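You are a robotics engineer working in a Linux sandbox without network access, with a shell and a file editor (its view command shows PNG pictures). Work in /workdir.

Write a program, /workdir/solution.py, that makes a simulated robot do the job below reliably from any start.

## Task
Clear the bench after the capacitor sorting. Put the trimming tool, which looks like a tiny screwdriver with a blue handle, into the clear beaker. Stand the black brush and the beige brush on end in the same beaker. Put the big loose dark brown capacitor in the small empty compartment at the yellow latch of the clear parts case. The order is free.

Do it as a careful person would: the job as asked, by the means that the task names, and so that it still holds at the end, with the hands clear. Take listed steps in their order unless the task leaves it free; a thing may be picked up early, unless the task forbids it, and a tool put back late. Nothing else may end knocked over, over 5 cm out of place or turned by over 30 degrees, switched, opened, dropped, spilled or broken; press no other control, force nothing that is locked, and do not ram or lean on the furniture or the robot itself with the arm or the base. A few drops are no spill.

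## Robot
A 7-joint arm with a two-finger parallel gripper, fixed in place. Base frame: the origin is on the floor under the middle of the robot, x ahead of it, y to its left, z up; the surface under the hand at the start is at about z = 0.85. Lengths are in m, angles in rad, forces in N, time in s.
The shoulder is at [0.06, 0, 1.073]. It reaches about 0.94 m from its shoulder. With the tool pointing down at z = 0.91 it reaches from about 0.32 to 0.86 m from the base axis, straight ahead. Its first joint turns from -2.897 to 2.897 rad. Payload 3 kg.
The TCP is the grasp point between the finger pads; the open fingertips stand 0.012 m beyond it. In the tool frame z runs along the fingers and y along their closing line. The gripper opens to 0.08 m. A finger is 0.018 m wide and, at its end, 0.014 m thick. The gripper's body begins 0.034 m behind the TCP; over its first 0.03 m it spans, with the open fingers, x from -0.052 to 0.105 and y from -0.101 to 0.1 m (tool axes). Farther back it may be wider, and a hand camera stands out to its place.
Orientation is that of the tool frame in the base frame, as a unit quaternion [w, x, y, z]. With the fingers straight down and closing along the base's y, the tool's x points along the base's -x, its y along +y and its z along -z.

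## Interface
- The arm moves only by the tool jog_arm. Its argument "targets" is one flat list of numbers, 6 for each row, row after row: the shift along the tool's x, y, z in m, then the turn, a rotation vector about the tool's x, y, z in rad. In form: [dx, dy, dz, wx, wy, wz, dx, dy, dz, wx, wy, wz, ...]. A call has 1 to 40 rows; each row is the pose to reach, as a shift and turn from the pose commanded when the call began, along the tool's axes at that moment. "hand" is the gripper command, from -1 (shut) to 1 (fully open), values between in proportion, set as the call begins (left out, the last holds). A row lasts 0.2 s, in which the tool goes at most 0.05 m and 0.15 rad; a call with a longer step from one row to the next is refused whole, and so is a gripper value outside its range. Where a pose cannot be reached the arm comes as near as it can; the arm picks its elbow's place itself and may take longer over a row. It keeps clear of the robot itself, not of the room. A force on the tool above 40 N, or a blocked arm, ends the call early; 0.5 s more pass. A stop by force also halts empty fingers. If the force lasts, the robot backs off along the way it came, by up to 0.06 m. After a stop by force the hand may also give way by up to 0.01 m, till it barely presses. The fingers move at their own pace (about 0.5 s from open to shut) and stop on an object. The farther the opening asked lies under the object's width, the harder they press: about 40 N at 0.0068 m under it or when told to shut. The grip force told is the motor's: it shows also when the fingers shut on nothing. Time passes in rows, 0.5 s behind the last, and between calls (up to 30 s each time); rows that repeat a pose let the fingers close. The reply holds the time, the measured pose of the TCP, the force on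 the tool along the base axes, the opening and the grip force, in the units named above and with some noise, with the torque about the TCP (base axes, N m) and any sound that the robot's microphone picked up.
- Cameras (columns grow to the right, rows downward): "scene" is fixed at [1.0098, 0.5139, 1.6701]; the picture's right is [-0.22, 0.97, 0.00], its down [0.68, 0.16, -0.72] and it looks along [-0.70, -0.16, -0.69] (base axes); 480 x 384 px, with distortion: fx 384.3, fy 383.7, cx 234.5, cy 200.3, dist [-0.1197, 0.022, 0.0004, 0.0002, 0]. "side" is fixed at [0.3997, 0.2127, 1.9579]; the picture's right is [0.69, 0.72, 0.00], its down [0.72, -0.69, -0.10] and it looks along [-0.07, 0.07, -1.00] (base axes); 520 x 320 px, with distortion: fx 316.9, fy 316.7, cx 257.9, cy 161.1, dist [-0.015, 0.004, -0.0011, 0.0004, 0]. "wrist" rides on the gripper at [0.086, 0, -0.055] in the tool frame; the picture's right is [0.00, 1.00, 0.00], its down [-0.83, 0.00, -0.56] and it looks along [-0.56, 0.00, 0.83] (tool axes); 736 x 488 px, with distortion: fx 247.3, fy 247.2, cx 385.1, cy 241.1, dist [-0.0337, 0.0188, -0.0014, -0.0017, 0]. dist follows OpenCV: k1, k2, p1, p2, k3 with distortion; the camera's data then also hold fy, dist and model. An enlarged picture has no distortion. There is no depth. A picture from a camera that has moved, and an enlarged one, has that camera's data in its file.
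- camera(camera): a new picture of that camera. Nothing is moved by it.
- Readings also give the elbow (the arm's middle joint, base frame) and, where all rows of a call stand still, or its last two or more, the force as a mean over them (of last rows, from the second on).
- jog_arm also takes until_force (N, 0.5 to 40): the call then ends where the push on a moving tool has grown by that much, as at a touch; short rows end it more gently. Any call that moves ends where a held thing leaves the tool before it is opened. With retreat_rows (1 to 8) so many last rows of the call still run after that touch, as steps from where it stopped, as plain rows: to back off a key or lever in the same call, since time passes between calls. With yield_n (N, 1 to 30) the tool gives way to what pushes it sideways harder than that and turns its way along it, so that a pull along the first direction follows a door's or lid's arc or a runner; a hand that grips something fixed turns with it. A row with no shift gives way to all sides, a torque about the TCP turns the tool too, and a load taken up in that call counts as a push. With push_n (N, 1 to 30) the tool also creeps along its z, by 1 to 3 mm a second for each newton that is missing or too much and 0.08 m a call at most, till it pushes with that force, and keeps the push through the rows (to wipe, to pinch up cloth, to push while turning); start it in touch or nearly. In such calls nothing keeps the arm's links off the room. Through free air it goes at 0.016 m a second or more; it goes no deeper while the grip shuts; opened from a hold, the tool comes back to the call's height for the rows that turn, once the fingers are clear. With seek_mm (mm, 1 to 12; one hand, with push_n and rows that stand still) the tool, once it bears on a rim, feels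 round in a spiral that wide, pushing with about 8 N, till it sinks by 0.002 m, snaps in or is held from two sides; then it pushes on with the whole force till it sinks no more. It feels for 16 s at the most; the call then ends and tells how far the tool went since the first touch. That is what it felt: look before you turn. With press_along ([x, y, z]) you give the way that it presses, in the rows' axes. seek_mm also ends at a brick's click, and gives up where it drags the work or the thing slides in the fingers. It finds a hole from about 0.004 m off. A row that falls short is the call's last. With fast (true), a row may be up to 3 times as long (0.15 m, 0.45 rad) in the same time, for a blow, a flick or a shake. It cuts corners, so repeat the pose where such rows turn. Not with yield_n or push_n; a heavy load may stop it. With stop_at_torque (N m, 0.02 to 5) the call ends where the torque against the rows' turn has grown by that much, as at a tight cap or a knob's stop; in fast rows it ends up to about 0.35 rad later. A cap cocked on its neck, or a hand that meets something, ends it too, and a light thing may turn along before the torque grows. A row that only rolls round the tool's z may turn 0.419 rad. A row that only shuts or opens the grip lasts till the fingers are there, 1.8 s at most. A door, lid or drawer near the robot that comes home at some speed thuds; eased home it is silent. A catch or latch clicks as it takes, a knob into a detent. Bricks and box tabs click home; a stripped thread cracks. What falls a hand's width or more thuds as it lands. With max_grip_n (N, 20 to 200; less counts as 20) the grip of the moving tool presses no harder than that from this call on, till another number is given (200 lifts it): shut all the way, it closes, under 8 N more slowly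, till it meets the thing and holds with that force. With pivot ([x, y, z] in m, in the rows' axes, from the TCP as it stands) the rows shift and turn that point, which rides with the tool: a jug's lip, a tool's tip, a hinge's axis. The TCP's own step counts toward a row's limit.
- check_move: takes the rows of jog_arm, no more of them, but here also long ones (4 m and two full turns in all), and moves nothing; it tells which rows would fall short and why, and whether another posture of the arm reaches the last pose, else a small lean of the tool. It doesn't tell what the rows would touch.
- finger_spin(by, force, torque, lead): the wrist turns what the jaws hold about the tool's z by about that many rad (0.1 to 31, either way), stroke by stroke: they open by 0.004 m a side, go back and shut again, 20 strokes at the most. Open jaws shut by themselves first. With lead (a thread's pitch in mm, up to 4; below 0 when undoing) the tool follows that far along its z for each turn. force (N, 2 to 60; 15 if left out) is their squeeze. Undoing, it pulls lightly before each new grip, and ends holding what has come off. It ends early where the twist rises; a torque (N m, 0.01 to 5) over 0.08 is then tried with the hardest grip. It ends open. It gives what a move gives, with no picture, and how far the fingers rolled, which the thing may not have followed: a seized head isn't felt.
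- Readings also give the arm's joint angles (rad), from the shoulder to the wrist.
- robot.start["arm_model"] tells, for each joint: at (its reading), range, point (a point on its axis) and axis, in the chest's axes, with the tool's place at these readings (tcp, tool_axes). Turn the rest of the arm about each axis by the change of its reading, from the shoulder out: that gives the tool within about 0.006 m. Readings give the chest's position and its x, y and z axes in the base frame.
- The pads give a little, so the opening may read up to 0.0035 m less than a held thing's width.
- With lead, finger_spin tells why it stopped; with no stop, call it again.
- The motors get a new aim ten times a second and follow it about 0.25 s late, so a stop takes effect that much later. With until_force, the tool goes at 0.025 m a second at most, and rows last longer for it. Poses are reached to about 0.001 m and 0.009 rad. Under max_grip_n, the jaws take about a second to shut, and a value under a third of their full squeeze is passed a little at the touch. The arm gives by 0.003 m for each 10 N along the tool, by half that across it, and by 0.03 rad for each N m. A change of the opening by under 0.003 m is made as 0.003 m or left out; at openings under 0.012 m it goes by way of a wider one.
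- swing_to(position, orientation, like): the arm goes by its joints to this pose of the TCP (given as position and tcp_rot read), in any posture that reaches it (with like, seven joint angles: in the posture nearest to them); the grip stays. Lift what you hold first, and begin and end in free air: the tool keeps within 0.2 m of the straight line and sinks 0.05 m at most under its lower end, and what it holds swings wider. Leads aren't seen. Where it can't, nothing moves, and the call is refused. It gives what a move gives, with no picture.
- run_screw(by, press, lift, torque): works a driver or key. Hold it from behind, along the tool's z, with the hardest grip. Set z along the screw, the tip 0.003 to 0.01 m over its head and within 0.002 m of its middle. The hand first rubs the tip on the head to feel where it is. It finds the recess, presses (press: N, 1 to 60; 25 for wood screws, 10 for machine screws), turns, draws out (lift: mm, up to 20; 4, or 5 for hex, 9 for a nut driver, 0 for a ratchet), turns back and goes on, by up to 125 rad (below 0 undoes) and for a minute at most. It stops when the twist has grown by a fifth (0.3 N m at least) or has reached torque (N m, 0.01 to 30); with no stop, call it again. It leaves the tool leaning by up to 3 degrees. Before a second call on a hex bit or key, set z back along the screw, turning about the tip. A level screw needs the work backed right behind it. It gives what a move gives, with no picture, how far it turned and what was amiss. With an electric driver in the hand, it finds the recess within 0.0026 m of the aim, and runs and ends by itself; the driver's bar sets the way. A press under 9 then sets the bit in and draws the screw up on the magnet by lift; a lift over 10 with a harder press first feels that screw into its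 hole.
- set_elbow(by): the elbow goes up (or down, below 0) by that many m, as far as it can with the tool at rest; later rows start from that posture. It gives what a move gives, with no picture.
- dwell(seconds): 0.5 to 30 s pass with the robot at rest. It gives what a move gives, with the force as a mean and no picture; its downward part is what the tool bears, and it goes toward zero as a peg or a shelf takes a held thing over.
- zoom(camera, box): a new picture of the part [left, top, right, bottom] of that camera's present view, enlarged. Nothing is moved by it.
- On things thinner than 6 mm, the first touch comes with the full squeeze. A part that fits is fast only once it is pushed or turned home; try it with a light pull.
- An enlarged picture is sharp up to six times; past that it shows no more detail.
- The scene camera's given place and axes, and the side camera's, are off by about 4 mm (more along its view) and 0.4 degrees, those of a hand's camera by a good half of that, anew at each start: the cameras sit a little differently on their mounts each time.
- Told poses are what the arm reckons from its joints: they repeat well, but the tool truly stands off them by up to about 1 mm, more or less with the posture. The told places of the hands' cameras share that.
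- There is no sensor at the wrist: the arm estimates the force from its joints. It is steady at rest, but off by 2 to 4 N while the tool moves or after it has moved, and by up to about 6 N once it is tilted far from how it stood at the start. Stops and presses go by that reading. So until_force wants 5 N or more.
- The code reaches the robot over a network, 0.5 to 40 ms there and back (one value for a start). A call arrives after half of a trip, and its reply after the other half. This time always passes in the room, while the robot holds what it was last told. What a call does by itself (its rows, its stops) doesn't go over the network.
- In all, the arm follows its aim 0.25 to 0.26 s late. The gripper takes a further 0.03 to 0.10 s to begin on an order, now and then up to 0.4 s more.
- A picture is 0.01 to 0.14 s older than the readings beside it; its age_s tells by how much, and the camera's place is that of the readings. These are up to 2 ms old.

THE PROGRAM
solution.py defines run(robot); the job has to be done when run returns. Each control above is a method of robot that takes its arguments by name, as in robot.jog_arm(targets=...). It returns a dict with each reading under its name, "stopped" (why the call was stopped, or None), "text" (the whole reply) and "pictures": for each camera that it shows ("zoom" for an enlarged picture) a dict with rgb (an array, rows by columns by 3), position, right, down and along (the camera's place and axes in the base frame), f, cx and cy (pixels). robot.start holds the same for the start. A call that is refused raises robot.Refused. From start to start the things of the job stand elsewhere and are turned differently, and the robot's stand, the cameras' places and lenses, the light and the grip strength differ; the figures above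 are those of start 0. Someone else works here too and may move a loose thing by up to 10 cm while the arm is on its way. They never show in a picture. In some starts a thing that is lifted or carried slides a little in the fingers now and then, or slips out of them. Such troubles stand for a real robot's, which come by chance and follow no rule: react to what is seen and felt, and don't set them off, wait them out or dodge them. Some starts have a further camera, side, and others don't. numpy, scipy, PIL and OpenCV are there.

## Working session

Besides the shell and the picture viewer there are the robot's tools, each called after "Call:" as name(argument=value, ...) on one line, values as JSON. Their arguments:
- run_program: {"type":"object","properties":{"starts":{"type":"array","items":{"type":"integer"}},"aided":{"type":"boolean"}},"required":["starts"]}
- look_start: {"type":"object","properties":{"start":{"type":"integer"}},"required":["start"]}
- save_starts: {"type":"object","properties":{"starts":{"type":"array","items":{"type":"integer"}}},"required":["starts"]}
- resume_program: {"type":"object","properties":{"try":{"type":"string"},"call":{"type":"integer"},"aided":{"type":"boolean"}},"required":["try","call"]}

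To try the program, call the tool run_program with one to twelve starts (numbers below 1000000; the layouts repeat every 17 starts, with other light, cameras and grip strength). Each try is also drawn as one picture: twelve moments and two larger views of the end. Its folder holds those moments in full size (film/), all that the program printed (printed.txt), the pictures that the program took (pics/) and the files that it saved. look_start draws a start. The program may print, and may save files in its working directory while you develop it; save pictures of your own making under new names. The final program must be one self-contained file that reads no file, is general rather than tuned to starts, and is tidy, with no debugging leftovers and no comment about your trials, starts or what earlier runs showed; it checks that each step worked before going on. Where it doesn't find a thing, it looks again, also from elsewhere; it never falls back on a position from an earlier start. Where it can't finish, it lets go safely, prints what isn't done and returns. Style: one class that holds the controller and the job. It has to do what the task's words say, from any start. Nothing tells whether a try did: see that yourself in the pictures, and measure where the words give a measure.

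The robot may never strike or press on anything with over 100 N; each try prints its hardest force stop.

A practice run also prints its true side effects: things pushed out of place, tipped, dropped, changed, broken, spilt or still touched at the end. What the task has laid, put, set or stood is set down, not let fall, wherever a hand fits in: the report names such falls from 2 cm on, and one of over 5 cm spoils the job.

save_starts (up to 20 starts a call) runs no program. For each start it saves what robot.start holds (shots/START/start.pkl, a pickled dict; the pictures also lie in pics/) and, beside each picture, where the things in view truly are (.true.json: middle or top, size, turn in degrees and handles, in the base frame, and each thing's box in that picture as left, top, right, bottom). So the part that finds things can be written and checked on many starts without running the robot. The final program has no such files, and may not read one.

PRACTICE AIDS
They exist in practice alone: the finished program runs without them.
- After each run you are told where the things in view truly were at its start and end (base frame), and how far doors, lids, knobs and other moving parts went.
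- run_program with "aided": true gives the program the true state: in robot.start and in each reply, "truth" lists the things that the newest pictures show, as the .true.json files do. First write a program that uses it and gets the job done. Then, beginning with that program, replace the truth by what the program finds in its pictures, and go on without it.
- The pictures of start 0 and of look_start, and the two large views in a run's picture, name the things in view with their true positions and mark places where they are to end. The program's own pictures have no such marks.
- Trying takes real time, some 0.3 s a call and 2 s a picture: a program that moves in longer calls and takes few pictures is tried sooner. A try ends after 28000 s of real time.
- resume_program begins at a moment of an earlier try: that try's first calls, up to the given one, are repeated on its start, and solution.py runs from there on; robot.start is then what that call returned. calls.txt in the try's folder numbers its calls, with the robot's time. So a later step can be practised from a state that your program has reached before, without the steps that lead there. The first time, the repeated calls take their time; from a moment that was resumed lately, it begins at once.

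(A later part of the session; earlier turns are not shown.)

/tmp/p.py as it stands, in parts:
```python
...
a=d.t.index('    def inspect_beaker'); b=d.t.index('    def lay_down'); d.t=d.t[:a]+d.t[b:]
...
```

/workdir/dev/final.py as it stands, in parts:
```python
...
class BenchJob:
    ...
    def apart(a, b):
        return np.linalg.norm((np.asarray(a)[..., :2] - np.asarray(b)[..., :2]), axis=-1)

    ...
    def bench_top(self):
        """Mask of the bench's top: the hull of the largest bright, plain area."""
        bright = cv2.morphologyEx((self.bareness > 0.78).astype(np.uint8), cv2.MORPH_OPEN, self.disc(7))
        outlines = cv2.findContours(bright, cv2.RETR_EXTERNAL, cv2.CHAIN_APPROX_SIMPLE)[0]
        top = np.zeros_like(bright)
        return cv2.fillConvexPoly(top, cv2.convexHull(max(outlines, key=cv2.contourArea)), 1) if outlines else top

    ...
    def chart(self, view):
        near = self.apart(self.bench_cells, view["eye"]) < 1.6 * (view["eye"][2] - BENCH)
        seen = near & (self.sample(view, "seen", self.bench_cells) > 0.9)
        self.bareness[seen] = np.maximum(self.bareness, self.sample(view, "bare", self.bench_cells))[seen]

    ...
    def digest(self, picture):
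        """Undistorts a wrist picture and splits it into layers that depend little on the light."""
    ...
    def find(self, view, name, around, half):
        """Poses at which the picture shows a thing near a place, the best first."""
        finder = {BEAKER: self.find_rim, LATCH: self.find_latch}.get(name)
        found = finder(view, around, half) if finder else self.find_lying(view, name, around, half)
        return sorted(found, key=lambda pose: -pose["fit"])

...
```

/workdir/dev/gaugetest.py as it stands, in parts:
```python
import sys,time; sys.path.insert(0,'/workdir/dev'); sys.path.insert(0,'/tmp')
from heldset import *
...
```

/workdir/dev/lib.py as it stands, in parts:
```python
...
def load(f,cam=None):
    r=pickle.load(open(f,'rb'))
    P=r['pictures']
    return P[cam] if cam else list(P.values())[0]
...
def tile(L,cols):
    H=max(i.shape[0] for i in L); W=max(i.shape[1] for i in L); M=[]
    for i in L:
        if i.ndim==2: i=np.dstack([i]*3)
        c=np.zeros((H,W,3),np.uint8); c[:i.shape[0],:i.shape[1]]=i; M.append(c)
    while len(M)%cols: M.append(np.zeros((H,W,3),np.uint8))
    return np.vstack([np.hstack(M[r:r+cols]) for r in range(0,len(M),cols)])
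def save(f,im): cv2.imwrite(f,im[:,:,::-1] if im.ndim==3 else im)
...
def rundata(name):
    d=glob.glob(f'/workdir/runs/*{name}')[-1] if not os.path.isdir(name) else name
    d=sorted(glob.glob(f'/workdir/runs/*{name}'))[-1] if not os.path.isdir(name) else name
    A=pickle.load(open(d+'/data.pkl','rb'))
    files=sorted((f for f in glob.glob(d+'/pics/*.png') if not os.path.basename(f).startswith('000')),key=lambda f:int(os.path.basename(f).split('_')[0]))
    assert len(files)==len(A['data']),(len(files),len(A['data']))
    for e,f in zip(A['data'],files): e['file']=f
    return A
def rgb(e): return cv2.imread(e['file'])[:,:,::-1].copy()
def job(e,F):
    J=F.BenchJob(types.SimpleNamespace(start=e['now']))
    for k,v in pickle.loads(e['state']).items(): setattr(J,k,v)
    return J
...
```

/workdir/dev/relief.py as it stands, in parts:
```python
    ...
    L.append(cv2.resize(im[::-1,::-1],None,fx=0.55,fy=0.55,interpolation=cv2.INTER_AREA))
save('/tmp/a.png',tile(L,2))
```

Call:
run_program(starts=[71,72,73,74,75,76,77,78], aided=true)

```text
start 71: the program ran to its end; ended at 342 s after 222 calls; force stops 0; side effects: none; picture: runs/014_start71/film.png
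truly, at the start (base frame, m): trimming tool middle [-0.03, 0.576, 0.854], turned 166.0 degrees; lab beaker middle [0.24, 0.274, 0.897], turned 118.0 degrees; board brush middle [0.097, 0.442, 0.855], turned -180.0 degrees; flux brush middle [0.32, 0.352, 0.855], turned -25.0 degrees; 4700 microfarad radial capacitor middle [0.073, 0.664, 0.859], turned -64.0 degrees; empty latch compartment top [0.374, 0.713, 0.852], turned -60.0 degrees
truly, at the end (base frame, m): trimming tool middle [0.238, 0.271, 0.884], turned -25.0 degrees; lab beaker middle [0.24, 0.274, 0.897], turned 118.0 degrees; board brush middle [0.231, 0.278, 0.914], turned -162.0 degrees; flux brush middle [0.243, 0.274, 0.919], turned 161.0 degrees; 4700 microfarad radial capacitor middle [0.373, 0.715, 0.861], turned -60.0 degrees; empty latch compartment top [0.374, 0.713, 0.852], turned -60.0 degrees; case latch middle [0.334, 0.689, 0.907], slid to 0.0 (shut 0.012, open 0.0); 22 microfarad axial capacitor middle [0.315, 0.763, 0.874], turned -42.0 degrees; 47 microfarad 25 volt radial capacitor middle [0.329, 0.74, 0.864], turned -47.0 degrees; film capacitor middle [0.283, 0.681, 0.861], turned 168.0 degrees; 470 microfarad 25 volt radial capacitor middle [0.317, 0.759, 0.866], turned -131.0 degrees; bead capacitor middle [0.342, 0.745, 0.864], turned -12.0 degrees; film capacitor middle [0.313, 0.662, 0.861], turned -135.0 degrees; film capacitor middle [0.307, 0.705, 0.854], turned 131.0 degrees; 22 microfarad radial capacitor middle [0.349, 0.762, 0.869], turned 12.0 degrees; film capacitor middle [0.331, 0.684, 0.855], turned 121.0 degrees
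truly, parts that move: fan switch slides from 0 (shut) to 14 (open) mm: 0 at the start, 0 to 0 on the way, 0 at the end; alcohol pump dish slides from 0 (shut) to 7 (open) mm: -0 at the start, -0 to -0 on the way, -0 at the end; case latch slides from 12 (shut) to 0 (open) mm: 0 at the start, 0 to 0 on the way, 0 at the end
Putting away the trimming tool.
Trouble: it slipped from the fingers.
Putting away the trimming tool.
Putting away the black brush.
Trouble: it slipped from the fingers.
Putting away the black brush.
Putting away the beige brush.
Trouble: it slipped from the fingers.
Putting away the beige brush.
Putting away the capacitor.
Trouble: it slipped from the fingers.
Putting away the capacitor.
The bench is cleared.

start 72: the program ran to its end; ended at 328 s after 221 calls; force stops 0; side effects: none; picture: runs/014_start72/film.png
truly, at the start (base frame, m): trimming tool middle [0.162, 0.525, 0.854], turned 20.0 degrees; lab beaker middle [0.418, 0.221, 0.897], turned -115.0 degrees; board brush middle [0.231, 0.4, 0.855], turned -147.0 degrees; flux brush middle [0.489, 0.302, 0.855], turned 113.0 degrees; 4700 microfarad radial capacitor middle [0.07, 0.551, 0.859], turned 102.0 degrees; empty latch compartment top [0.445, 0.713, 0.852], turned -60.0 degrees
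truly, at the end (base frame, m): trimming tool middle [0.41, 0.234, 0.894], turned -73.0 degrees; lab beaker middle [0.418, 0.221, 0.897], turned -115.0 degrees; board brush middle [0.422, 0.228, 0.915], turned 104.0 degrees; flux brush middle [0.414, 0.22, 0.917], turned 59.0 degrees; 4700 microfarad radial capacitor middle [0.442, 0.719, 0.861], turned 120.0 degrees; empty latch compartment top [0.445, 0.713, 0.852], turned -60.0 degrees; case latch middle [0.404, 0.689, 0.907], slid to 0.0 (shut 0.012, open 0.0); film capacitor middle [0.353, 0.682, 0.861], turned 168.0 degrees; film capacitor middle [0.384, 0.662, 0.861], turned -135.0 degrees; film capacitor middle [0.363, 0.654, 0.861], turned -64.0 degrees; film capacitor middle [0.367, 0.691, 0.854], turned -47.0 degrees; film capacitor middle [0.387, 0.67, 0.854], turned -149.0 degrees; film capacitor middle [0.348, 0.67, 0.854], turned 77.0 degrees; film capacitor middle [0.377, 0.705, 0.854], turned 131.0 degrees; film capacitor middle [0.384, 0.633, 0.861], turned -165.0 degrees; film capacitor middle [0.346, 0.711, 0.854], turned 130.0 degrees
truly, parts that move: alcohol pump dish slides from 0 (shut) to 7 (open) mm: -0 at the start, -0 to -0 on the way, -0 at the end; case latch slides from 12 (shut) to 0 (open) mm: 0 at the start, 0 to 0 on the way, 0 at the end
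Putting away the trimming tool.
Trouble: it slipped from the fingers.
Putting away the trimming tool.
Putting away the black brush.
Trouble: it slipped from the fingers.
Putting away the black brush.
Putting away the beige brush.
Trouble: it slipped from the fingers.
Putting away the beige brush.
Trouble: it slipped from the fingers.
Putting away the beige brush.
Putting away the capacitor.
Trouble: it slipped from the fingers.
Putting away the capacitor.
The bench is cleared.

start 73: the program ran to its end; ended at 448 s after 299 calls; force stops 0; side effects: none; picture: runs/014_start73/film.png
truly, at the start (base frame, m): trimming tool middle [0.15, 0.525, 0.854], turned 150.0 degrees; lab beaker middle [0.335, 0.27, 0.897], turned -152.0 degrees; board brush middle [0.232, 0.43, 0.855], turned -148.0 degrees; flux brush middle [0.487, 0.29, 0.855], turned 24.0 degrees; 4700 microfarad radial capacitor middle [0.135, 0.624, 0.859], turned 78.0 degrees; empty latch compartment top [0.445, 0.713, 0.852], turned -60.0 degrees; 680 microfarad radial capacitor middle [0.382, 0.538, 0.856], turned -50.0 degrees
truly, at the end (base frame, m): trimming tool middle [0.325, 0.283, 0.894], turned -64.0 degrees; lab beaker middle [0.335, 0.27, 0.897], turned -152.0 degrees; board brush middle [0.321, 0.273, 0.917], turned 151.0 degrees; flux brush middle [0.341, 0.272, 0.92], turned -161.0 degrees; 4700 microfarad radial capacitor middle [0.29, 0.691, 0.862], turned 101.0 degrees; empty latch compartment top [0.445, 0.713, 0.852], turned -60.0 degrees; case latch middle [0.405, 0.689, 0.907], slid to 0.0 (shut 0.012, open 0.0); film capacitor middle [0.354, 0.681, 0.861], turned 168.0 degrees; film capacitor middle [0.384, 0.662, 0.861], turned -135.0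 degrees; film capacitor middle [0.363, 0.654, 0.861], turned -64.0 degrees; film capacitor middle [0.367, 0.691, 0.854], turned -48.0 degrees; film capacitor middle [0.388, 0.67, 0.854], turned -149.0 degrees; film capacitor middle [0.377, 0.705, 0.854], turned 131.0 degrees; film capacitor middle [0.348, 0.67, 0.854], turned 77.0 degrees; film capacitor middle [0.384, 0.633, 0.861], turned -165.0 degrees; film capacitor middle [0.402, 0.684, 0.855], turned 121.0 degrees
truly, parts that move: alcohol pump dish slides from 0 (shut) to 7 (open) mm: -0 at the start, -0 to -0 on the way, -0 at the end; case latch slides from 12 (shut) to 0 (open) mm: 0 at the start, 0 to 0 on the way, 0 at the end; fan switch slides from 0 (shut) to 14 (open) mm: 0 at the start, 0 to 0 on the way, 0 at the end
Putting away the trimming tool.
Trouble: it slipped from the fingers.
Putting away the trimming tool.
Putting away the black brush.
Trouble: it is no longer under the hand.
Putting away the black brush.
Trouble: it slipped from the fingers.
Putting away the black brush.
Putting away the beige brush.
Trouble: it slipped from the fingers.
Putting away the beige brush.
Trouble: it slipped from the fingers.
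Putting away the beige brush.
Trouble: it slipped from the fingers.
Trouble: the arm fell short of its aim.
Putting away the beige brush.
Putting away the capacitor.
Trouble: it slipped from the fingers.
Putting away the capacitor.
Trouble: the capacitor is nowhere to be seen.
Putting away the capacitor.
Trouble: the capacitor is nowhere to be seen.
Not put away: capacitor

start 74: the program ran to its end; ended at 376 s after 251 calls; force stops 0; side effects: none; picture: runs/014_start74/film.png
truly, at the start (base frame, m): trimming tool middle [0.275, 0.415, 0.854], turned -160.0 degrees; lab beaker middle [0.375, 0.234, 0.897], turned -128.0 degrees; board brush middle [0.095, 0.456, 0.855], turned -50.0 degrees; flux brush middle [0.46, 0.188, 0.855], turned 62.0 degrees; 4700 microfarad radial capacitor middle [0.178, 0.601, 0.859], turned -160.0 degrees; empty latch compartment top [0.48, 0.678, 0.852], turned -60.0 degrees; 680 microfarad radial capacitor middle [0.43, 0.485, 0.856], turned 166.0 degrees; 680 microfarad radial capacitor middle [0.459, 0.492, 0.859], turned 139.0 degrees; 680 microfarad radial capacitor middle [0.43, 0.505, 0.858], turned 143.0 degrees; 680 microfarad radial capacitor middle [0.466, 0.502, 0.86], turned 141.0 degrees; 680 microfarad radial capacitor middle [0.418, 0.503, 0.856], turned -50.0 degrees; 680 microfarad radial capacitor middle [0.443, 0.513, 0.856], turned 142.0 degrees; 680 microfarad radial capacitor middle [0.495, 0.48, 0.856], turned -105.0 degrees; 680 microfarad radial capacitor middle [0.461, 0.516, 0.86], turned 173.0 degrees; 680 microfarad radial capacitor middle [0.487, 0.495, 0.856], turned -97.0 degrees; 680 microfarad radial capacitor middle [0.423, 0.52, 0.856], turned -37.0 degrees
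truly, at the end (base frame, m): trimming tool middle [0.368, 0.247, 0.894], turned -83.0 degrees; lab beaker middle [0.375, 0.234, 0.897], turned -128.0 degrees; board brush middle [0.361, 0.235, 0.916], turned 115.0 degrees; flux brush middle [0.374, 0.234, 0.918], turned 159.0 degrees; 4700 microfarad radial capacitor middle [0.479, 0.683, 0.861], turned 120.0 degrees; empty latch compartment top [0.48, 0.678, 0.852], turned -60.0 degrees; case latch middle [0.44, 0.654, 0.907], slid to 0.0 (shut 0.012, open 0.0); film capacitor middle [0.389, 0.646, 0.861], turned 168.0 degrees; 22 microfarad axial capacitor middle [0.421, 0.727, 0.874], turned -42.0 degrees; film capacitor middle [0.419, 0.627, 0.861], turned -135.0 degrees; 47 microfarad 25 volt radial capacitor middle [0.434, 0.704, 0.864], turned -47.0 degrees; film capacitor middle [0.413, 0.67, 0.854], turned 131.0 degrees; film capacitor middle [0.402, 0.656, 0.854], turned -47.0 degrees; film capacitor middle [0.399, 0.619, 0.861], turned -64.0 degrees; 470 microfarad 25 volt radial capacitor middle [0.423, 0.723, 0.866], turned -131.0 degrees; film capacitor middle [0.437, 0.649, 0.855], turned 121.0 degrees
truly, parts that move: case latch slides from 12 (shut) to 0 (open) mm: 0 at the start, 0 to 0 on the way, 0 at the end; alcohol pump dish slides from 0 (shut) to 7 (open) mm: -0 at the start, -0 to -0 on the way, -0 at the end
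Putting away the trimming tool.
Trouble: it slipped from the fingers.
Putting away the trimming tool.
Putting away the black brush.
Trouble: it slipped from the fingers.
Putting away the black brush.
Trouble: it is no longer under the hand.
Putting away the black brush.
Putting away the beige brush.
Trouble: it slipped from the fingers.
Putting away the beige brush.
Putting away the capacitor.
Trouble: it slipped from the fingers.
Putting away the capacitor.
The bench is cleared.

start 75: the program ran to its end; ended at 498 s after 310 calls; force stops 0; side effects: none; picture: runs/014_start75/film.png
truly, at the start (base frame, m): trimming tool middle [0.462, 0.329, 0.854], turned 83.0 degrees; lab beaker middle [0.511, -0.226, 0.897], turned -81.0 degrees; board brush middle [0.36, 0.257, 0.855], turned 45.0 degrees; flux brush middle [0.504, -0.046, 0.855], turned -174.0 degrees; 4700 microfarad radial capacitor middle [0.394, 0.364, 0.859], turned 141.0 degrees; empty latch compartment top [0.769, 0.189, 0.852], turned -105.0 degrees
truly, at the end (base frame, m): trimming tool middle [0.51, -0.228, 0.884], turned 174.0 degrees; lab beaker middle [0.511, -0.228, 0.897], turned -81.0 degrees; board brush middle [0.511, -0.228, 0.916], turned 50.0 degrees; flux brush middle [0.508, -0.208, 0.919], turned 37.0 degrees; 4700 microfarad radial capacitor middle [0.504, 0.35, 0.87], turned 88.0 degrees; empty latch compartment top [0.769, 0.189, 0.852], turned -105.0 degrees; case latch middle [0.724, 0.201, 0.907], slid to 0.0 (shut 0.012, open 0.0); 22 microfarad axial capacitor middle [0.762, 0.266, 0.874], turned -87.0 degrees; 47 microfarad 25 volt radial capacitor middle [0.755, 0.24, 0.864], turned -92.0 degrees; 470 microfarad 25 volt radial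 capacitor middle [0.761, 0.262, 0.866], turned -176.0 degrees; bead capacitor middle [0.769, 0.235, 0.864], turned -57.0 degrees; 22 microfarad radial capacitor middle [0.786, 0.242, 0.869], turned -33.0 degrees; film capacitor middle [0.682, 0.232, 0.861], turned 123.0 degrees; film capacitor middle [0.716, 0.232, 0.854], turned 86.0 degrees; 22 microfarad radial capacitor middle [0.772, 0.26, 0.866], turned -102.0 degrees; 470 microfarad 25 volt radial capacitor middle [0.767, 0.251, 0.86], turned 6.0 degrees
truly, parts that move: fan switch slides from 0 (shut) to 14 (open) mm: 0 at the start, 0 to 0 on the way, 0 at the end; case latch slides from 12 (shut) to 0 (open) mm: 0 at the start, 0 to 0 on the way, 0 at the end; alcohol pump dish slides from 0 (shut) to 7 (open) mm: -0 at the start, -0 to -0 on the way, -0 at the end
Putting away the trimming tool.
Trouble: it slipped from the fingers.
Putting away the trimming tool.
Putting away the black brush.
Trouble: the fingers did not close on it.
Putting away the black brush.
Trouble: it slipped from the fingers.
Putting away the black brush.
Putting away the beige brush.
Trouble: it slipped from the fingers.
Putting away the beige brush.
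Trouble: it slipped from the fingers.
Putting away the beige brush.
Putting away the capacitor.
Trouble: it slipped from the fingers.
Putting away the capacitor.
Trouble: the capacitor is nowhere to be seen.
Putting away the capacitor.
Trouble: the capacitor is nowhere to be seen.
Not put away: capacitor

start 76: the program ran to its end; ended at 470 s after 298 calls; force stops 0; side effects: none; picture: runs/014_start76/film.png
truly, at the start (base frame, m): trimming tool middle [0.063, 0.502, 0.854], turned 131.0 degrees; lab beaker middle [0.43, 0.387, 0.897], turned 130.0 degrees; board brush middle [0.233, 0.41, 0.855], turned 7.0 degrees; flux brush middle [0.419, 0.208, 0.855], turned -95.0 degrees; 4700 microfarad radial capacitor middle [0.075, 0.592, 0.859], turned -119.0 degrees; empty latch compartment top [0.445, 0.713, 0.852], turned -60.0 degrees
truly, at the end (base frame, m): trimming tool middle [0.434, 0.393, 0.89], turned -91.0 degrees; lab beaker middle [0.43, 0.387, 0.897], turned 130.0 degrees; board brush middle [0.429, 0.394, 0.914], turned 81.0 degrees; flux brush middle [0.434, 0.384, 0.919], turned 141.0 degrees; 4700 microfarad radial capacitor middle [0.237, 0.677, 0.859], turned -96.0 degrees; empty latch compartment top [0.445, 0.713, 0.852], turned -60.0 degrees; case latch middle [0.404, 0.689, 0.907], slid to 0.0 (shut 0.012, open 0.0); film capacitor middle [0.353, 0.682, 0.861], turned 168.0 degrees; film capacitor middle [0.384, 0.662, 0.861], turned -135.0 degrees; film capacitor middle [0.363, 0.654, 0.861], turned -64.0 degrees; film capacitor middle [0.367, 0.691, 0.854], turned -47.0 degrees; film capacitor middle [0.348, 0.67, 0.854], turned 77.0 degrees; film capacitor middle [0.387, 0.67, 0.854], turned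 -149.0 degrees; film capacitor middle [0.377, 0.705, 0.854], turned 131.0 degrees; film capacitor middle [0.384, 0.633, 0.861], turned -165.0 degrees; film capacitor middle [0.401, 0.684, 0.855], turned 121.0 degrees
truly, parts that move: alcohol pump dish slides from 0 (shut) to 7 (open) mm: -0 at the start, -0 to -0 on the way, -0 at the end; case latch slides from 12 (shut) to 0 (open) mm: 0 at the start, 0 to 0 on the way, 0 at the end; fan switch slides from 0 (shut) to 14 (open) mm: 0 at the start, 0 to 0 on the way, 0 at the end; soldering station dial turns from 0 (shut) to 120 (open) degrees: 0 at the start, 0 to 0 on the way, 0 at the end
Putting away the trimming tool.
Trouble: it slipped from the fingers.
Putting away the trimming tool.
Putting away the black brush.
Trouble: it slipped from the fingers.
Putting away the black brush.
Putting away the beige brush.
Trouble: it slipped from the fingers.
Putting away the beige brush.
Putting away the capacitor.
Trouble: it slipped from the fingers.
Putting away the capacitor.
Trouble: the capacitor is nowhere to be seen.
Putting away the capacitor.
Trouble: the capacitor is nowhere to be seen.
Not put away: capacitor

start 77: the program ran to its end; ended at 425 s after 287 calls; force stops 0; side effects: none; picture: runs/014_start77/film.png
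truly, at the start (base frame, m): trimming tool middle [0.38, 0.147, 0.854], turned -107.0 degrees; lab beaker middle [0.461, -0.042, 0.897], turned 30.0 degrees; board brush middle [0.47, 0.135, 0.855], turned 92.0 degrees; flux brush middle [0.583, -0.147, 0.855], turned -92.0 degrees; 4700 microfarad radial capacitor middle [0.397, 0.411, 0.859], turned -64.0 degrees; empty latch compartment top [0.818, 0.239, 0.852], turned -105.0 degrees; 680 microfarad radial capacitor middle [0.651, 0.16, 0.856], turned -95.0 degrees; 680 microfarad radial capacitor middle [0.667, 0.168, 0.856], turned -82.0 degrees; 680 microfarad radial capacitor middle [0.661, 0.153, 0.858], turned 98.0 degrees; 680 microfarad radial capacitor middle [0.647, 0.139, 0.856], turned 121.0 degrees; 680 microfarad radial capacitor middle [0.678, 0.171, 0.856], turned -134.0 degrees; case latch middle [0.774, 0.251, 0.907], slid to 0.0 (shut 0.012, open 0.0); 680 microfarad radial capacitor middle [0.676, 0.149, 0.856], turned 97.0 degrees; 680 microfarad radial capacitor middle [0.686, 0.162, 0.86], turned -134.0 degrees; 680 microfarad radial capacitor middle [0.672, 0.123, 0.859], turned 94.0 degrees; film capacitor middle [0.693, 0.273, 0.854], turned -3.0 degrees
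truly, at the end (base frame, m): trimming tool middle [0.551, 0.005, 0.894], turned -77.0 degrees; lab beaker middle [0.555, -0.011, 0.897], turned 28.0 degrees; board brush middle [0.561, -0.003, 0.913], turned 72.0 degrees; flux brush middle [0.551, -0.011, 0.918], turned 15.0 degrees; 4700 microfarad radial capacitor middle [0.822, 0.245, 0.861], turned -104.0 degrees; empty latch compartment top [0.818, 0.239, 0.852], turned -105.0 degrees; case latch middle [0.774, 0.251, 0.907], slid to 0.0 (shut 0.012, open 0.0); film capacitor middle [0.732, 0.282, 0.861], turned 123.0 degrees; film capacitor middle [0.74, 0.247, 0.861], turned -180.0 degrees; 22 microfarad axial capacitor middle [0.812, 0.316, 0.874], turned -87.0 degrees; 47 microfarad 25 volt radial capacitor middle [0.805, 0.291, 0.864], turned -92.0 degrees; film capacitor middle [0.72, 0.256, 0.861], turned -109.0 degrees; film capacitor middle [0.748, 0.279, 0.854], turned -93.0 degrees; 470 microfarad 25 volt radial capacitor middle [0.811, 0.312, 0.866], turned -176.0 degrees; film capacitor middle [0.748, 0.25, 0.854], turned 166.0 degrees; bead capacitor middle [0.819, 0.285, 0.864], turned -57.0 degrees
truly, parts that move: case latch slides from 12 (shut) to 0 (open) mm: 0 at the start, 0 to 0 on the way, 0 at the end; alcohol pump dish slides from 0 (shut) to 7 (open) mm: -0 at the start, -0 to -0 on the way, -0 at the end; fan switch slides from 0 (shut) to 14 (open) mm: 0 at the start, 0 to 0 on the way, 0 at the end
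Putting away the trimming tool.
Trouble: it slipped from the fingers.
Putting away the trimming tool.
Trouble: it cannot be taken the right way.
Putting away the trimming tool.
Putting away the black brush.
Trouble: it slipped from the fingers.
Putting away the black brush.
Putting away the beige brush.
Trouble: it slipped from the fingers.
Putting away the beige brush.
Trouble: the arm fell short of its aim.
Putting away the beige brush.
Putting away the capacitor.
Trouble: it slipped from the fingers.
Putting away the capacitor.
The bench is cleared.

start 78: the program ran to its end; ended at 306 s after 204 calls; force stops 0; side effects: none; picture: runs/014_start78/film.png
truly, at the start (base frame, m): trimming tool middle [0.1, 0.673, 0.854], turned -158.0 degrees; lab beaker middle [0.383, 0.184, 0.897], turned 114.0 degrees; board brush middle [0.255, 0.398, 0.855], turned 90.0 degrees; flux brush middle [0.614, 0.195, 0.855], turned 174.0 degrees; 4700 microfarad radial capacitor middle [0.071, 0.559, 0.859], turned -43.0 degrees; empty latch compartment top [0.445, 0.713, 0.852], turned -60.0 degrees; 1000 microfarad axial capacitor middle [0.157, 0.726, 0.857], turned 18.0 degrees; 1000 microfarad axial capacitor middle [0.201, 0.719, 0.857], turned 31.0 degrees; 1000 microfarad axial capacitor middle [0.185, 0.731, 0.858], turned 31.0 degrees; 1000 microfarad axial capacitor middle [0.242, 0.71, 0.857], turned 19.0 degrees; film capacitor middle [0.304, 0.666, 0.854], turned -91.0 degrees; 1000 microfarad axial capacitor middle [0.233, 0.723, 0.86], turned -158.0 degrees; 1000 microfarad axial capacitor middle [0.136, 0.751, 0.862], turned 67.0 degrees; 1000 microfarad axial capacitor middle [0.153, 0.751, 0.857], turned -115.0 degrees; 680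 microfarad radial capacitor middle [0.382, 0.538, 0.856], turned -50.0 degrees; 1000 microfarad axial capacitor middle [0.266, 0.712, 0.86], turned 91.0 degrees
truly, at the end (base frame, m): trimming tool middle [0.379, 0.181, 0.884], turned -56.0 degrees; lab beaker middle [0.383, 0.184, 0.897], turned 114.0 degrees; board brush middle [0.379, 0.185, 0.917], turned 170.0 degrees; flux brush middle [0.377, 0.203, 0.928], turned 157.0 degrees; 4700 microfarad radial capacitor middle [0.444, 0.715, 0.861], turned -59.0 degrees; empty latch compartment top [0.445, 0.713, 0.852], turned -60.0 degrees; case latch middle [0.405, 0.689, 0.907], slid to 0.0 (shut 0.012, open 0.0); film capacitor middle [0.354, 0.681, 0.861], turned 168.0 degrees; film capacitor middle [0.384, 0.662, 0.861], turned -135.0 degrees; film capacitor middle [0.363, 0.654, 0.861], turned -64.0 degrees; film capacitor middle [0.367, 0.691, 0.854], turned -48.0 degrees; film capacitor middle [0.388, 0.67, 0.854], turned -149.0 degrees; film capacitor middle [0.384, 0.633, 0.861], turned -165.0 degrees; film capacitor middle [0.348, 0.67, 0.854], turned 77.0 degrees; film capacitor middle [0.377, 0.705, 0.854], turned 131.0 degrees; film capacitor middle [0.402, 0.684, 0.855], turned 121.0 degrees
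truly, parts that move: alcohol pump dish slides from 0 (shut) to 7 (open) mm: -0 at the start, -0 to -0 on the way, -0 at the end; case latch slides from 12 (shut) to 0 (open) mm: 0 at the start, 0 to 0 on the way, 0 at the end; fan switch slides from 0 (shut) to 14 (open) mm: 0 at the start, 0 to 0 on the way, 0 at the end
Putting away the trimming tool.
Trouble: it slipped from the fingers.
Putting away the trimming tool.
Putting away the black brush.
Trouble: it slipped from the fingers.
Putting away the black brush.
Putting away the beige brush.
Trouble: it slipped from the fingers.
Putting away the beige brush.
Putting away the capacitor.
Trouble: it slipped from the fingers.
Putting away the capacitor.
The bench is cleared.
```

```bash
cd /workdir; grep -vE "absent|short:|inhand|place " runs/014_start77/log.txt | cut -c1-175 | sed -n '1,62p'; echo; grep -B3 -A2 "fell short" runs/014_start7[37]/log.txt | cut -c18-230; grep -E "standing|sink" runs/014_start78/log.txt | tail -8 | cut -c1-150
```

```text
 10    11 survey {'trimming tool': [0.78, 0.41, 0.35], 'black brush': [0.85, 0.38], 'beige brush': [0.75], 'capacitor': [0.74, 0.64, 0.47], 'beaker': [0.85, 0.26], 'latch': []
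 18    25 survey {'latch': [0.76]} [-5.546, -0.542, 4.918]
 20    30  spot latch 0.86 err [1.7, 0.6] moved None
 22    33  spot beaker 0.94 err [0.5, 0.4] moved 3
 24    35  spot trimming tool 0.81 err [0.7, -0.4] moved 4
 25    35 GRASP trimming tool (True,) ([0.39, 0.177, 0.866, 4.419, 0.7], -0.013, 0.033, 0.0)
 27    37  confirm trimming tool 0.91 err [0.1, -0.3]
 30    42  sink [0.389, 0.177, 0.866, 4.419, 0.7] short -0.2 q [0.3, 0.2, 0.3, 2.4, -0.5, 1.2, -0.3] F [0.0, 0.8, 2.9]
 31    44  grip 0.012 44.1 [0.2, 1.1, 2.0]
 35    47 FORCED DROP trimming tool 7 14 [0.4424, 0.0765, 1.0204]
 37    52 TROUBLE put_away RuntimeError('it slipped from the fingers') [0.442, 0.076, 1.021, 4.623, 0.076] [0.2, -0.4, -0.0, 2.6, -0.1, 0.9, -1.2]
 38    53  grip 0.008 0.1 [-0.6, 0.1, -0.4]
 42    56  spot beaker 0.93 err [0.7, -0.6] moved 1
 46    61  confirm beaker 0.85 err [0.9, -0.7]
 48    65  spot trimming tool 0.79 err [-0.2, -1.1] moved 4
 48    65  confirm beaker 0.79 err [1.3, -2.4]
 48    65 GRASP trimming tool (True,) None
 49    65 GRASP trimming tool (False,) ([0.441, 0.049, 0.866, 4.635, 0.7], 0.019549999999999998, 0.033, 2.02)
 51    68  confirm trimming tool 0.82 err [-0.1, -0.1]
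 54    73  sink [0.441, 0.05, 0.866, 4.639, 0.7] short 0.3 q [-0.0, 0.1, 0.4, 2.6, -0.8, 1.0, -0.5] F [-1.0, 0.4, 1.9]
 55    75  grip 0.012 44.3 [-0.9, 0.5, 1.8]
 56    76 LAY DOWN
 61    79    STOP jog_arm stopped in row 7: the force on the tool changed by as much as was asked; the commanded pose now lies on the row's line, as far along as the tool got 
 62    81    STOP jog_arm stopped in row 2: the force on the tool changed by as much as was asked; the commanded pose now lies on the row's line, as far along as the tool got 
 62    82  sink [0.561, 0.033, 0.869, 4.544, 0.698] short 88.1 q [-0.0, 0.2, 0.3, 2.2, -0.7, 1.3, -0.7] F [-0.2, 2.1, 1.4]
 63    83  grip 0.028 0.1 [-0.1, 2.1, 1.4]
 66    86  spot trimming tool 0.75 err [0.8, -0.2] moved 32
 66    86  spot beaker 0.85 err [-0.1, -0.1] moved 98
 66    86 GRASP trimming tool (True,) None
 67    86 GRASP trimming tool (False,) ([0.572, 0.1, 0.866, 4.604, 0.4], 0.019549999999999998, 0.033, 1.41)
 69    88  confirm trimming tool 0.85 err [0.8, 0.8]
 72    93  sink [0.572, 0.101, 0.866, 4.604, 0.4] short -0.1 q [0.0, 0.3, 0.3, 2.2, -0.6, 0.9, -0.7] F [-0.2, 0.7, 1.9]
 73    94  grip 0.012 44.3 [-0.3, 0.7, 2.1]
 74    96 TROUBLE put_away RuntimeError('it cannot be taken the right way') [0.572, 0.1, 0.896, 4.605, 0.397] [-0.0, 0.3, 0.3, 2.2, -0.6, 0.9, -0.8]
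 74    96 LAY DOWN
 80   110  sink [0.565, 0.165, 0.868, 1.643, 0.402] short -0.3 q [0.1, 0.3, 0.2, 2.3, 0.6, 0.6, 1.2] F [-1.5, -0.8, 0.6]
 81   112  grip 0.028 0.1 [-2.1, -0.6, 1.3]
 83   115  grip 0.036 0.0 [-1.4, -0.9, -0.5]
 86   119  spot beaker 0.94 err [-1.7, -1.5] moved 2
 90   126  confirm beaker 0.81 err [0.7, -0.1]
 92   129  spot trimming tool 0.8 err [0.3, -1.0] moved 0
 92   129  confirm beaker 0.52 err [0.5, -1.1]
 93   129 GRASP trimming tool (True,) ([0.563, 0.194, 0.866, 4.789, 0.7], -0.013, 0.033, 0.03)
 95   132  confirm trimming tool 0.9 err [0.4, 1.3]
 98   138  sink [0.563, 0.196, 0.866, 4.796, 0.7] short -0.5 q [0.5, 0.5, 0.0, 2.0, -0.7, 1.1, -0.7] F [-0.6, -0.3, 2.4]
 99   139  grip 0.012 44.0 [-0.6, 0.1, 2.0]
104   145  gauge 0.87 [[-1.2, 1.6], [2.9, -3.5]]
104   145  confirm beaker 0.72 err [-0.2, 0.7]
106   152  sink [0.555, -0.014, 0.943, 4.918, -0.566] short 0.1 q [0.1, 0.2, -0.3, 2.2, 0.6, 1.1, -2.4] F [-1.0, -0.7, 0.3]
107   153  grip 0.019 0.0 [-1.2, -0.5, -0.9]
111   159  spot beaker 0.94 err [0.1, -0.2] moved 2
115   164  confirm beaker 0.82 err [0.4, -0.3]
115   164  standing trimming tool 0.57 err [-1.0, 2.0, 3.0] lean 8 true tilt 107
117   168  spot black brush 0.93 err [0.3, -0.9] moved 1
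117   168  confirm beaker 0.65 err [1.2, -1.9]
118   168 GRASP black brush (True,) ([0.469, 0.166, 0.866, 4.759, 0.7], 0.0445, 0.03, 0.02)
120   171  confirm black brush 0.91 err [0.4, 0.5]
123   177  sink [0.469, 0.167, 0.866, 4.759, 0.7] short -0.3 q [0.3, 0.3, 0.3, 2.3, -0.8, 1.1, -0.5] F [-0.7, -0.5, 2.4]
124   178  grip 0.009 44.0 [-0.6, -0.5, 3.0]
128   181 FORCED DROP black brush 2 14 [0.4847, 0.1449, 1.0038]
130   185 TROUBLE put_away RuntimeError('it slipped from the fingers') [0.485, 0.145, 1.004, 4.695, 0.521] [0.2, -0.1, 0.3, 2.3, -0.5, 1.2, -0.8]
131   186  grip 0.008 0.0 [-1.2, 0.7, 0.7]

log.txt-184   272 TROUBLE put_away RuntimeError('it slipped from the fingers') [0.512, 0.373, 1.025, 4.06, 0.624] [1.4, 0.9, -1.0, 1.3, 0.4, 1.9, -0.6]
log.txt-185   274  grip 0.008 0.0 [0.2, 2.0, 1.2]
log.txt-189   277  spot beaker 0.87 err [0.3, -0.3] moved 0
log.txt:190   280 TROUBLE inspect RuntimeError('the arm fell short of its aim') [0.351, 0.286, 1.061, 4.159, -0.071] [2.2, 1.7, -2.1, 2.4, 1.3, 2.0, -1.2]
log.txt-192   282  spot beige brush 0.88 err [0.3, 0.2] moved 1
log.txt-192   282  confirm beaker 0.55 err [0.5, -0.3]

log.txt-204   293    inhand err mm [1.1, -0.0, 1.1] true tilt 59 yaw 15.0 est 58 16 w 0.009 z 1.077
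log.txt-204   293  gauge 0.82 [[0.2, -2.1], [-1.3, 1.3]]
log.txt-204   293  confirm beaker 0.64 err [-0.8, -1.1]
log.txt:206   299 TROUBLE put_away RuntimeError('the arm fell short of its aim') [0.54, -0.014, 0.987, 3.428, -0.968] [1.4, -0.6, -1.5, 2.9, 0.1, -0.6, -0.7]
log.txt-206   299 LAY DOWN
log.txt-212   315  sink [0.557, 0.108, 0.868, 3.918, 0.421] short 0.5 q [0.5, 0.4, -0.3, 2.1, -0.1, 1.1, -0.4] F [-0.5, 1.6, 2.4]
144   221  sink [0.571, 0.19, 0.866, 5.617, 0.42] short 0.8 q [0.4, 0.3, -0.1, 2.3, -0.8, 0.5, -1.3] F [0.6, 1.4, 1.8]
154   237  sink [0.402, 0.191, 0.987, 6.063, -0.983] short 0.1 q [0.5, 0.2, -0.2, 2.1, 0.4, 1.8, -2.8] F [3.3, -1.1, -0.5]
163   249  standing trimming tool 0.29 err [-6.0, 21.0, 9.0] lean 22 true tilt 46
163   249  standing black brush 0.53 err [1.0, 1.0, -1.0] lean 22 true tilt 68
163   249  standing beige brush 0.27 err [9.0, -3.0, -12.0] lean 22 true tilt 72
173   265  sink [0.068, 0.56, 0.863, 5.424, 0.0] short 0.1 q [0.9, 0.4, 0.6, 2.2, -0.4, 0.7, -0.4] F [0.3, 1.7, 0.6]
192   288  sink [0.084, 0.585, 0.863, 5.362, 0.0] short 0.5 q [0.9, 0.5, 0.6, 2.1, -0.4, 0.7, -0.4] F [-0.1, 0.9, 0.6]
199   299  sink [0.446, 0.714, 0.901, 5.249, -0.3] short -0.5 q [0.7, 1.1, 0.6, 1.0, -0.3, 1.0, -1.0] F [0.1, -0.2, -0.2]
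```

```bash
cd /workdir; python3 - <<'E'
import pickle,glob,numpy as np
np.set_printoptions(precision=2,suppress=True,linewidth=200)
for d in sorted(glob.glob('runs/01[134]*')):
    D=pickle.load(open(d+'/data.pkl','rb'))['data']
    z=np.array([e['now']['elbow'][2] for e in D]); k=z.argmin()
    if z[k]<1.27: print(d[5:],z[k].round(2),D[k]['n'],D[k]['tag'],np.array(D[k]['now']['joint angles']),np.array(D[k]['now']['elbow']),np.array(D[k]['now']['position']),(z<1.27).sum(),len(z))
D=pickle.load(open('runs/014_start73/data.pkl','rb'))['data']
for e in D:
    if 150<e['n']<215: print(e['n'],np.array(e['now']['joint angles']),np.array(e['now']['elbow']),np.array(e['now']['position']))
print([ (j['range']) for j in pickle.load(open('shots/0/start.pkl','rb'))['arm_model']['joints']] if 'joints' in pickle.load(open('shots/0/start.pkl','rb'))['arm_model'] else pickle.load(open('shots/0/start.pkl','rb'))['arm_model'])
E
```

```text
011_start48 1.19 128 look_from [ 1.21  0.98 -0.36  0.92  0.62  1.19 -1.31] [0.2  0.27 1.19] [0.45 0.71 0.96] 3 31
011_start49 1.16 53 look_from [-1.7   1.37  1.89  2.53 -0.84  1.09 -0.67] [ 0.1  -0.31  1.16] [0.48 0.09 1.06] 5 37
011_start50 1.25 163 look_from [ 0.64  0.79  0.56  1.36 -0.16  0.93 -0.99] [0.25 0.2  1.25] [0.41 0.68 0.96] 1 49
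011_start51 1.19 214 look_from [ 0.78  0.98  0.45  0.97 -0.12  1.09 -1.04] [0.25 0.24 1.19] [0.45 0.71 0.96] 1 44
011_start52 1.17 138 look_from [ 0.69  1.05  0.67  0.93 -0.34  1.14 -0.98] [0.26 0.23 1.17] [0.44 0.72 0.96] 2 37
011_start53 1.23 125 look_from [ 0.48  0.9   0.82  1.33 -0.43  0.99 -0.86] [0.28 0.18 1.23] [0.41 0.68 0.96] 2 35
011_start54 1.24 128 look_from [ 1.27  0.78 -0.24  1.25  0.51  1.01 -1.25] [0.16 0.26 1.24] [0.37 0.71 0.96] 1 36
011_start55 1.19 103 look_from [ 0.85  0.97  0.32  0.95  0.    1.09 -1.06] [0.24 0.25 1.19] [0.45 0.71 0.96] 1 28
011_start56 1.17 159 look_from [ 0.58  1.11  0.9   0.97 -0.56  1.15 -0.89] [0.28 0.22 1.17] [0.44 0.71 0.96] 3 48
011_start57 1.2 159 look_from [ 0.71  0.94  0.44  1.03 -0.09  1.1  -1.14] [0.26 0.22 1.2 ] [0.48 0.68 0.96] 1 52
011_start59 1.17 293 look_from [ 0.67  1.05  0.7   0.95 -0.36  1.13 -0.96] [0.27 0.23 1.17] [0.45 0.71 0.96] 2 69
013_start59 1.18 142 look_from [ 0.75  1.02  0.52  0.93 -0.19  1.12 -1.02] [0.26 0.24 1.18] [0.45 0.71 0.96] 2 37
013_start60 1.19 147 look_from [-2.45 -1.03  2.32  1.04  1.01  1.27 -1.43] [0.33 0.15 1.19] [0.82 0.24 0.96] 2 41
013_start61 1.16 142 look_from [ 0.57  1.15  0.95  0.94 -0.62  1.18 -0.88] [0.28 0.22 1.16] [0.45 0.71 0.96] 2 33
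013_start62 1.24 121 look_from [-1.65 -0.82  2.49  1.32  0.83  1.1  -1.45] [0.13 0.27 1.24] [0.41 0.68 0.96] 2 36
013_start63 1.21 106 look_from [ 0.73  0.9   0.38  1.08 -0.01  1.07 -1.15] [0.26 0.22 1.21] [0.48 0.68 0.96] 1 29
013_start64 1.24 143 look_from [ 0.6   0.81  0.63  1.36 -0.22  0.94 -0.96] [0.26 0.2  1.24] [0.41 0.68 0.96] 1 40
013_start65 1.18 124 look_from [-1.79 -1.04  2.47  0.92  0.89  1.27 -1.38] [0.18 0.29 1.18] [0.44 0.71 0.96] 7 31
013_start66 1.16 53 look_from [-1.6   1.38  1.87  2.42 -0.74  1.24 -0.95] [ 0.13 -0.31  1.16] [0.48 0.1  1.06] 6 39
013_start67 1.25 105 look_from [ 0.74  0.74  0.41  1.37 -0.02  0.93 -1.07] [0.24 0.21 1.25] [0.41 0.68 0.96] 1 29
013_start68 1.19 106 look_from [ 0.79  0.98  0.43  0.96 -0.09  1.1  -1.07] [0.25 0.24 1.19] [0.44 0.71 0.96] 1 29
013_start69 1.17 142 look_from [ 0.71  1.04  0.63  0.92 -0.29  1.14 -1.  ] [0.26 0.24 1.17] [0.44 0.71 0.96] 2 37
013_start70 1.24 105 look_from [-1.64 -0.84  2.45  1.3   0.87  1.13 -1.47] [0.13 0.27 1.24] [0.41 0.68 0.96] 2 29
014_start71 1.24 215 look_from [ 0.8   0.81  0.45  1.29 -0.09  0.93 -0.94] [0.23 0.23 1.24] [0.37 0.71 0.96] 1 51
014_start72 1.19 214 look_from [ 0.72  0.99  0.56  0.98 -0.22  1.1  -0.99] [0.26 0.23 1.19] [0.44 0.71 0.96] 3 53
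014_start73 1.11 195 pick [ 1.5   1.44 -1.54  1.25  0.95  2.1  -0.8 ] [0.17 0.31 1.11] [0.51 0.37 0.93] 5 89
014_start74 1.2 244 look_from [ 1.17  0.93 -0.38  1.01  0.63  1.18 -1.38] [0.2  0.26 1.2 ] [0.48 0.68 0.96] 3 57
014_start75 1.21 109 pick [-1.71 -1.11  1.66  1.98  0.9   1.81 -0.51] [0.18 0.27 1.21] [0.51 0.12 0.93] 18 92
014_start76 1.25 234 look_from [ 0.7   0.79  0.75  1.35 -0.93  1.2  -1.55] [0.23 0.21 1.25] [0.37 0.68 0.99] 4 80
014_start77 1.2 280 look_from [ 0.6   0.96 -0.61  1.05  0.83  1.2  -1.39] [0.33 0.13 1.2 ] [0.82 0.24 0.96] 3 64
014_start78 1.18 197 look_from [ 0.72  1.01  0.58  0.96 -0.24  1.1  -1.  ] [0.26 0.23 1.18] [0.44 0.71 0.96] 5 48
151 [ 1.26  0.88 -0.97  1.52  0.59  1.84 -0.24] [0.21 0.24 1.24] [0.52 0.3  0.93]
163 [ 2.1  -0.29 -1.24  2.12 -0.22  1.48  0.21] [ 0.16 -0.02  1.38] [0.38 0.31 1.07]
165 [ 1.62 -1.   -0.91  2.78 -0.84  0.89  0.18] [ 0.14 -0.23  1.29] [0.33 0.27 1.05]
167 [ 2.08 -1.26 -1.17  2.44 -0.73  1.49 -1.34] [ 0.27 -0.22  1.2 ] [0.33 0.27 1.05]
169 [ 2.27 -0.86 -1.25  2.37 -1.18  1.4  -1.13] [ 0.26 -0.12  1.3 ] [0.42 0.31 1.03]
171 [ 2.49 -0.81 -1.41  2.23 -1.2   1.35 -1.18] [ 0.28 -0.07  1.3 ] [0.43 0.37 1.02]
174 [ 1.27  1.04 -0.95  1.21  0.55  1.93 -0.4 ] [0.21 0.26 1.19] [0.52 0.38 0.93]
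189 [ 2.47  0.45 -1.84  2.12  0.35  1.51 -0.33] [0.02 0.14 1.37] [0.38 0.31 1.07]
192 [ 1.77  1.33 -1.8   1.51  0.98  1.93 -1.27] [0.08 0.31 1.17] [0.5  0.4  1.07]
195 [ 1.5   1.44 -1.54  1.25  0.95  2.1  -0.8 ] [0.17 0.31 1.11] [0.51 0.37 0.93]
204 [ 2.35  0.49 -1.86  2.07  0.46  1.86 -3.19] [0.03 0.15 1.36] [0.35 0.27 1.09]
212 [ 1.41 -0.68 -0.31  2.7  -0.6   1.12 -1.43] [ 0.06 -0.14  1.37] [0.27 0.29 1.07]
214 [ 1.55 -0.58 -0.84  2.5  -0.1   1.19 -1.9 ] [ 0.12 -0.13  1.37] [0.33 0.27 1.05]
{'at': [1.29626, -0.27908, 0.12881, 2.00346, 0.03613, 1.41564, 1.41424], 'range': [[-2.86234, 2.86234], [-1.72788, 1.72788], [-2.86234, 2.86234], [0.10472, 3.03687], [-2.86234, 2.86234], [-0.57596, 3.12414], [-3.64774, 2.07694]], 'point': [[0.06, 0.0, 0.0], [0.06, 0.0, 0.0], [0.0364, -0.0838, 0.3038], [0.0475, -0.0052, 0.3263], [0.1056, 0.3826, 0.3482], [0.1056, 0.3826, 0.3482], [0.1193, 0.4695, 0.2412]], 'axis': [[0.0, 0.0, 1.0], [-0.9625, 0.2711, 0.0], [-0.0747, -0.2652, 0.9613], [-0.9881, 0.15, -0.0354], [0.1537, 0.9759, -0.155], [-0.9878, 0.1556, 0.0003], [-0.0004, -0.0004, -1.0]], 'slides': [False, False, False, False, False, False, False], 'tcp': [0.1192, 0.4694, 0.1412], 'tool_axes': [[-1.0, -0.0003, 0.0004], [-0.0003, 1.0, -0.0004], [-0.0004, -0.0004, -1.0]]}
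```

```bash
cd /workdir; grep -h -m1 "survey" runs/0{09,10,11,13,14}*/log.txt | grep -oE "'latch': \[[^]]*\]" | awk '{print $2}' | tr -d '[],' | sort -n | head -8 | tr '\n' ' '; cat > /tmp/t.py <<'E'
import sys; sys.path.insert(0,'/workdir/dev')
from lib import *
import final as F
A=rundata('014_start77'); D=A['data']
J=job(D[5],F); V=[]
for e in D[:5]:
    J.now=e['now']; v=J.digest(dict(e['pic'],rgb=rgb(e))); V.append(v); J.chart(v)
    print(e['n'],[(p['centre'].round(3),round(p['fit'],2)) for p in J.find(v,'latch',np.array([0.77,0.25]),0.2)])
top=J.bench_top(); im=np.dstack([np.clip(J.bareness,0,1)*255,top*120,top*0]).astype(np.uint8)
i,j=np.unravel_index(J.apart(J.bench_cells,[0.774,0.251]).argmin(),top.shape); cv2.circle(im,(int(j),int(i)),4,(0,0,255),-1)
save('/tmp/a.png',tile([im,rgb(D[2])],2))
E
python3 /tmp/t.py
```

```text
   0.74 0.75 0.75 0.75 0.76 2 []
4 []
6 []
8 [(array([0.773, 0.248, 0.911]), 0.64)]
10 []
```

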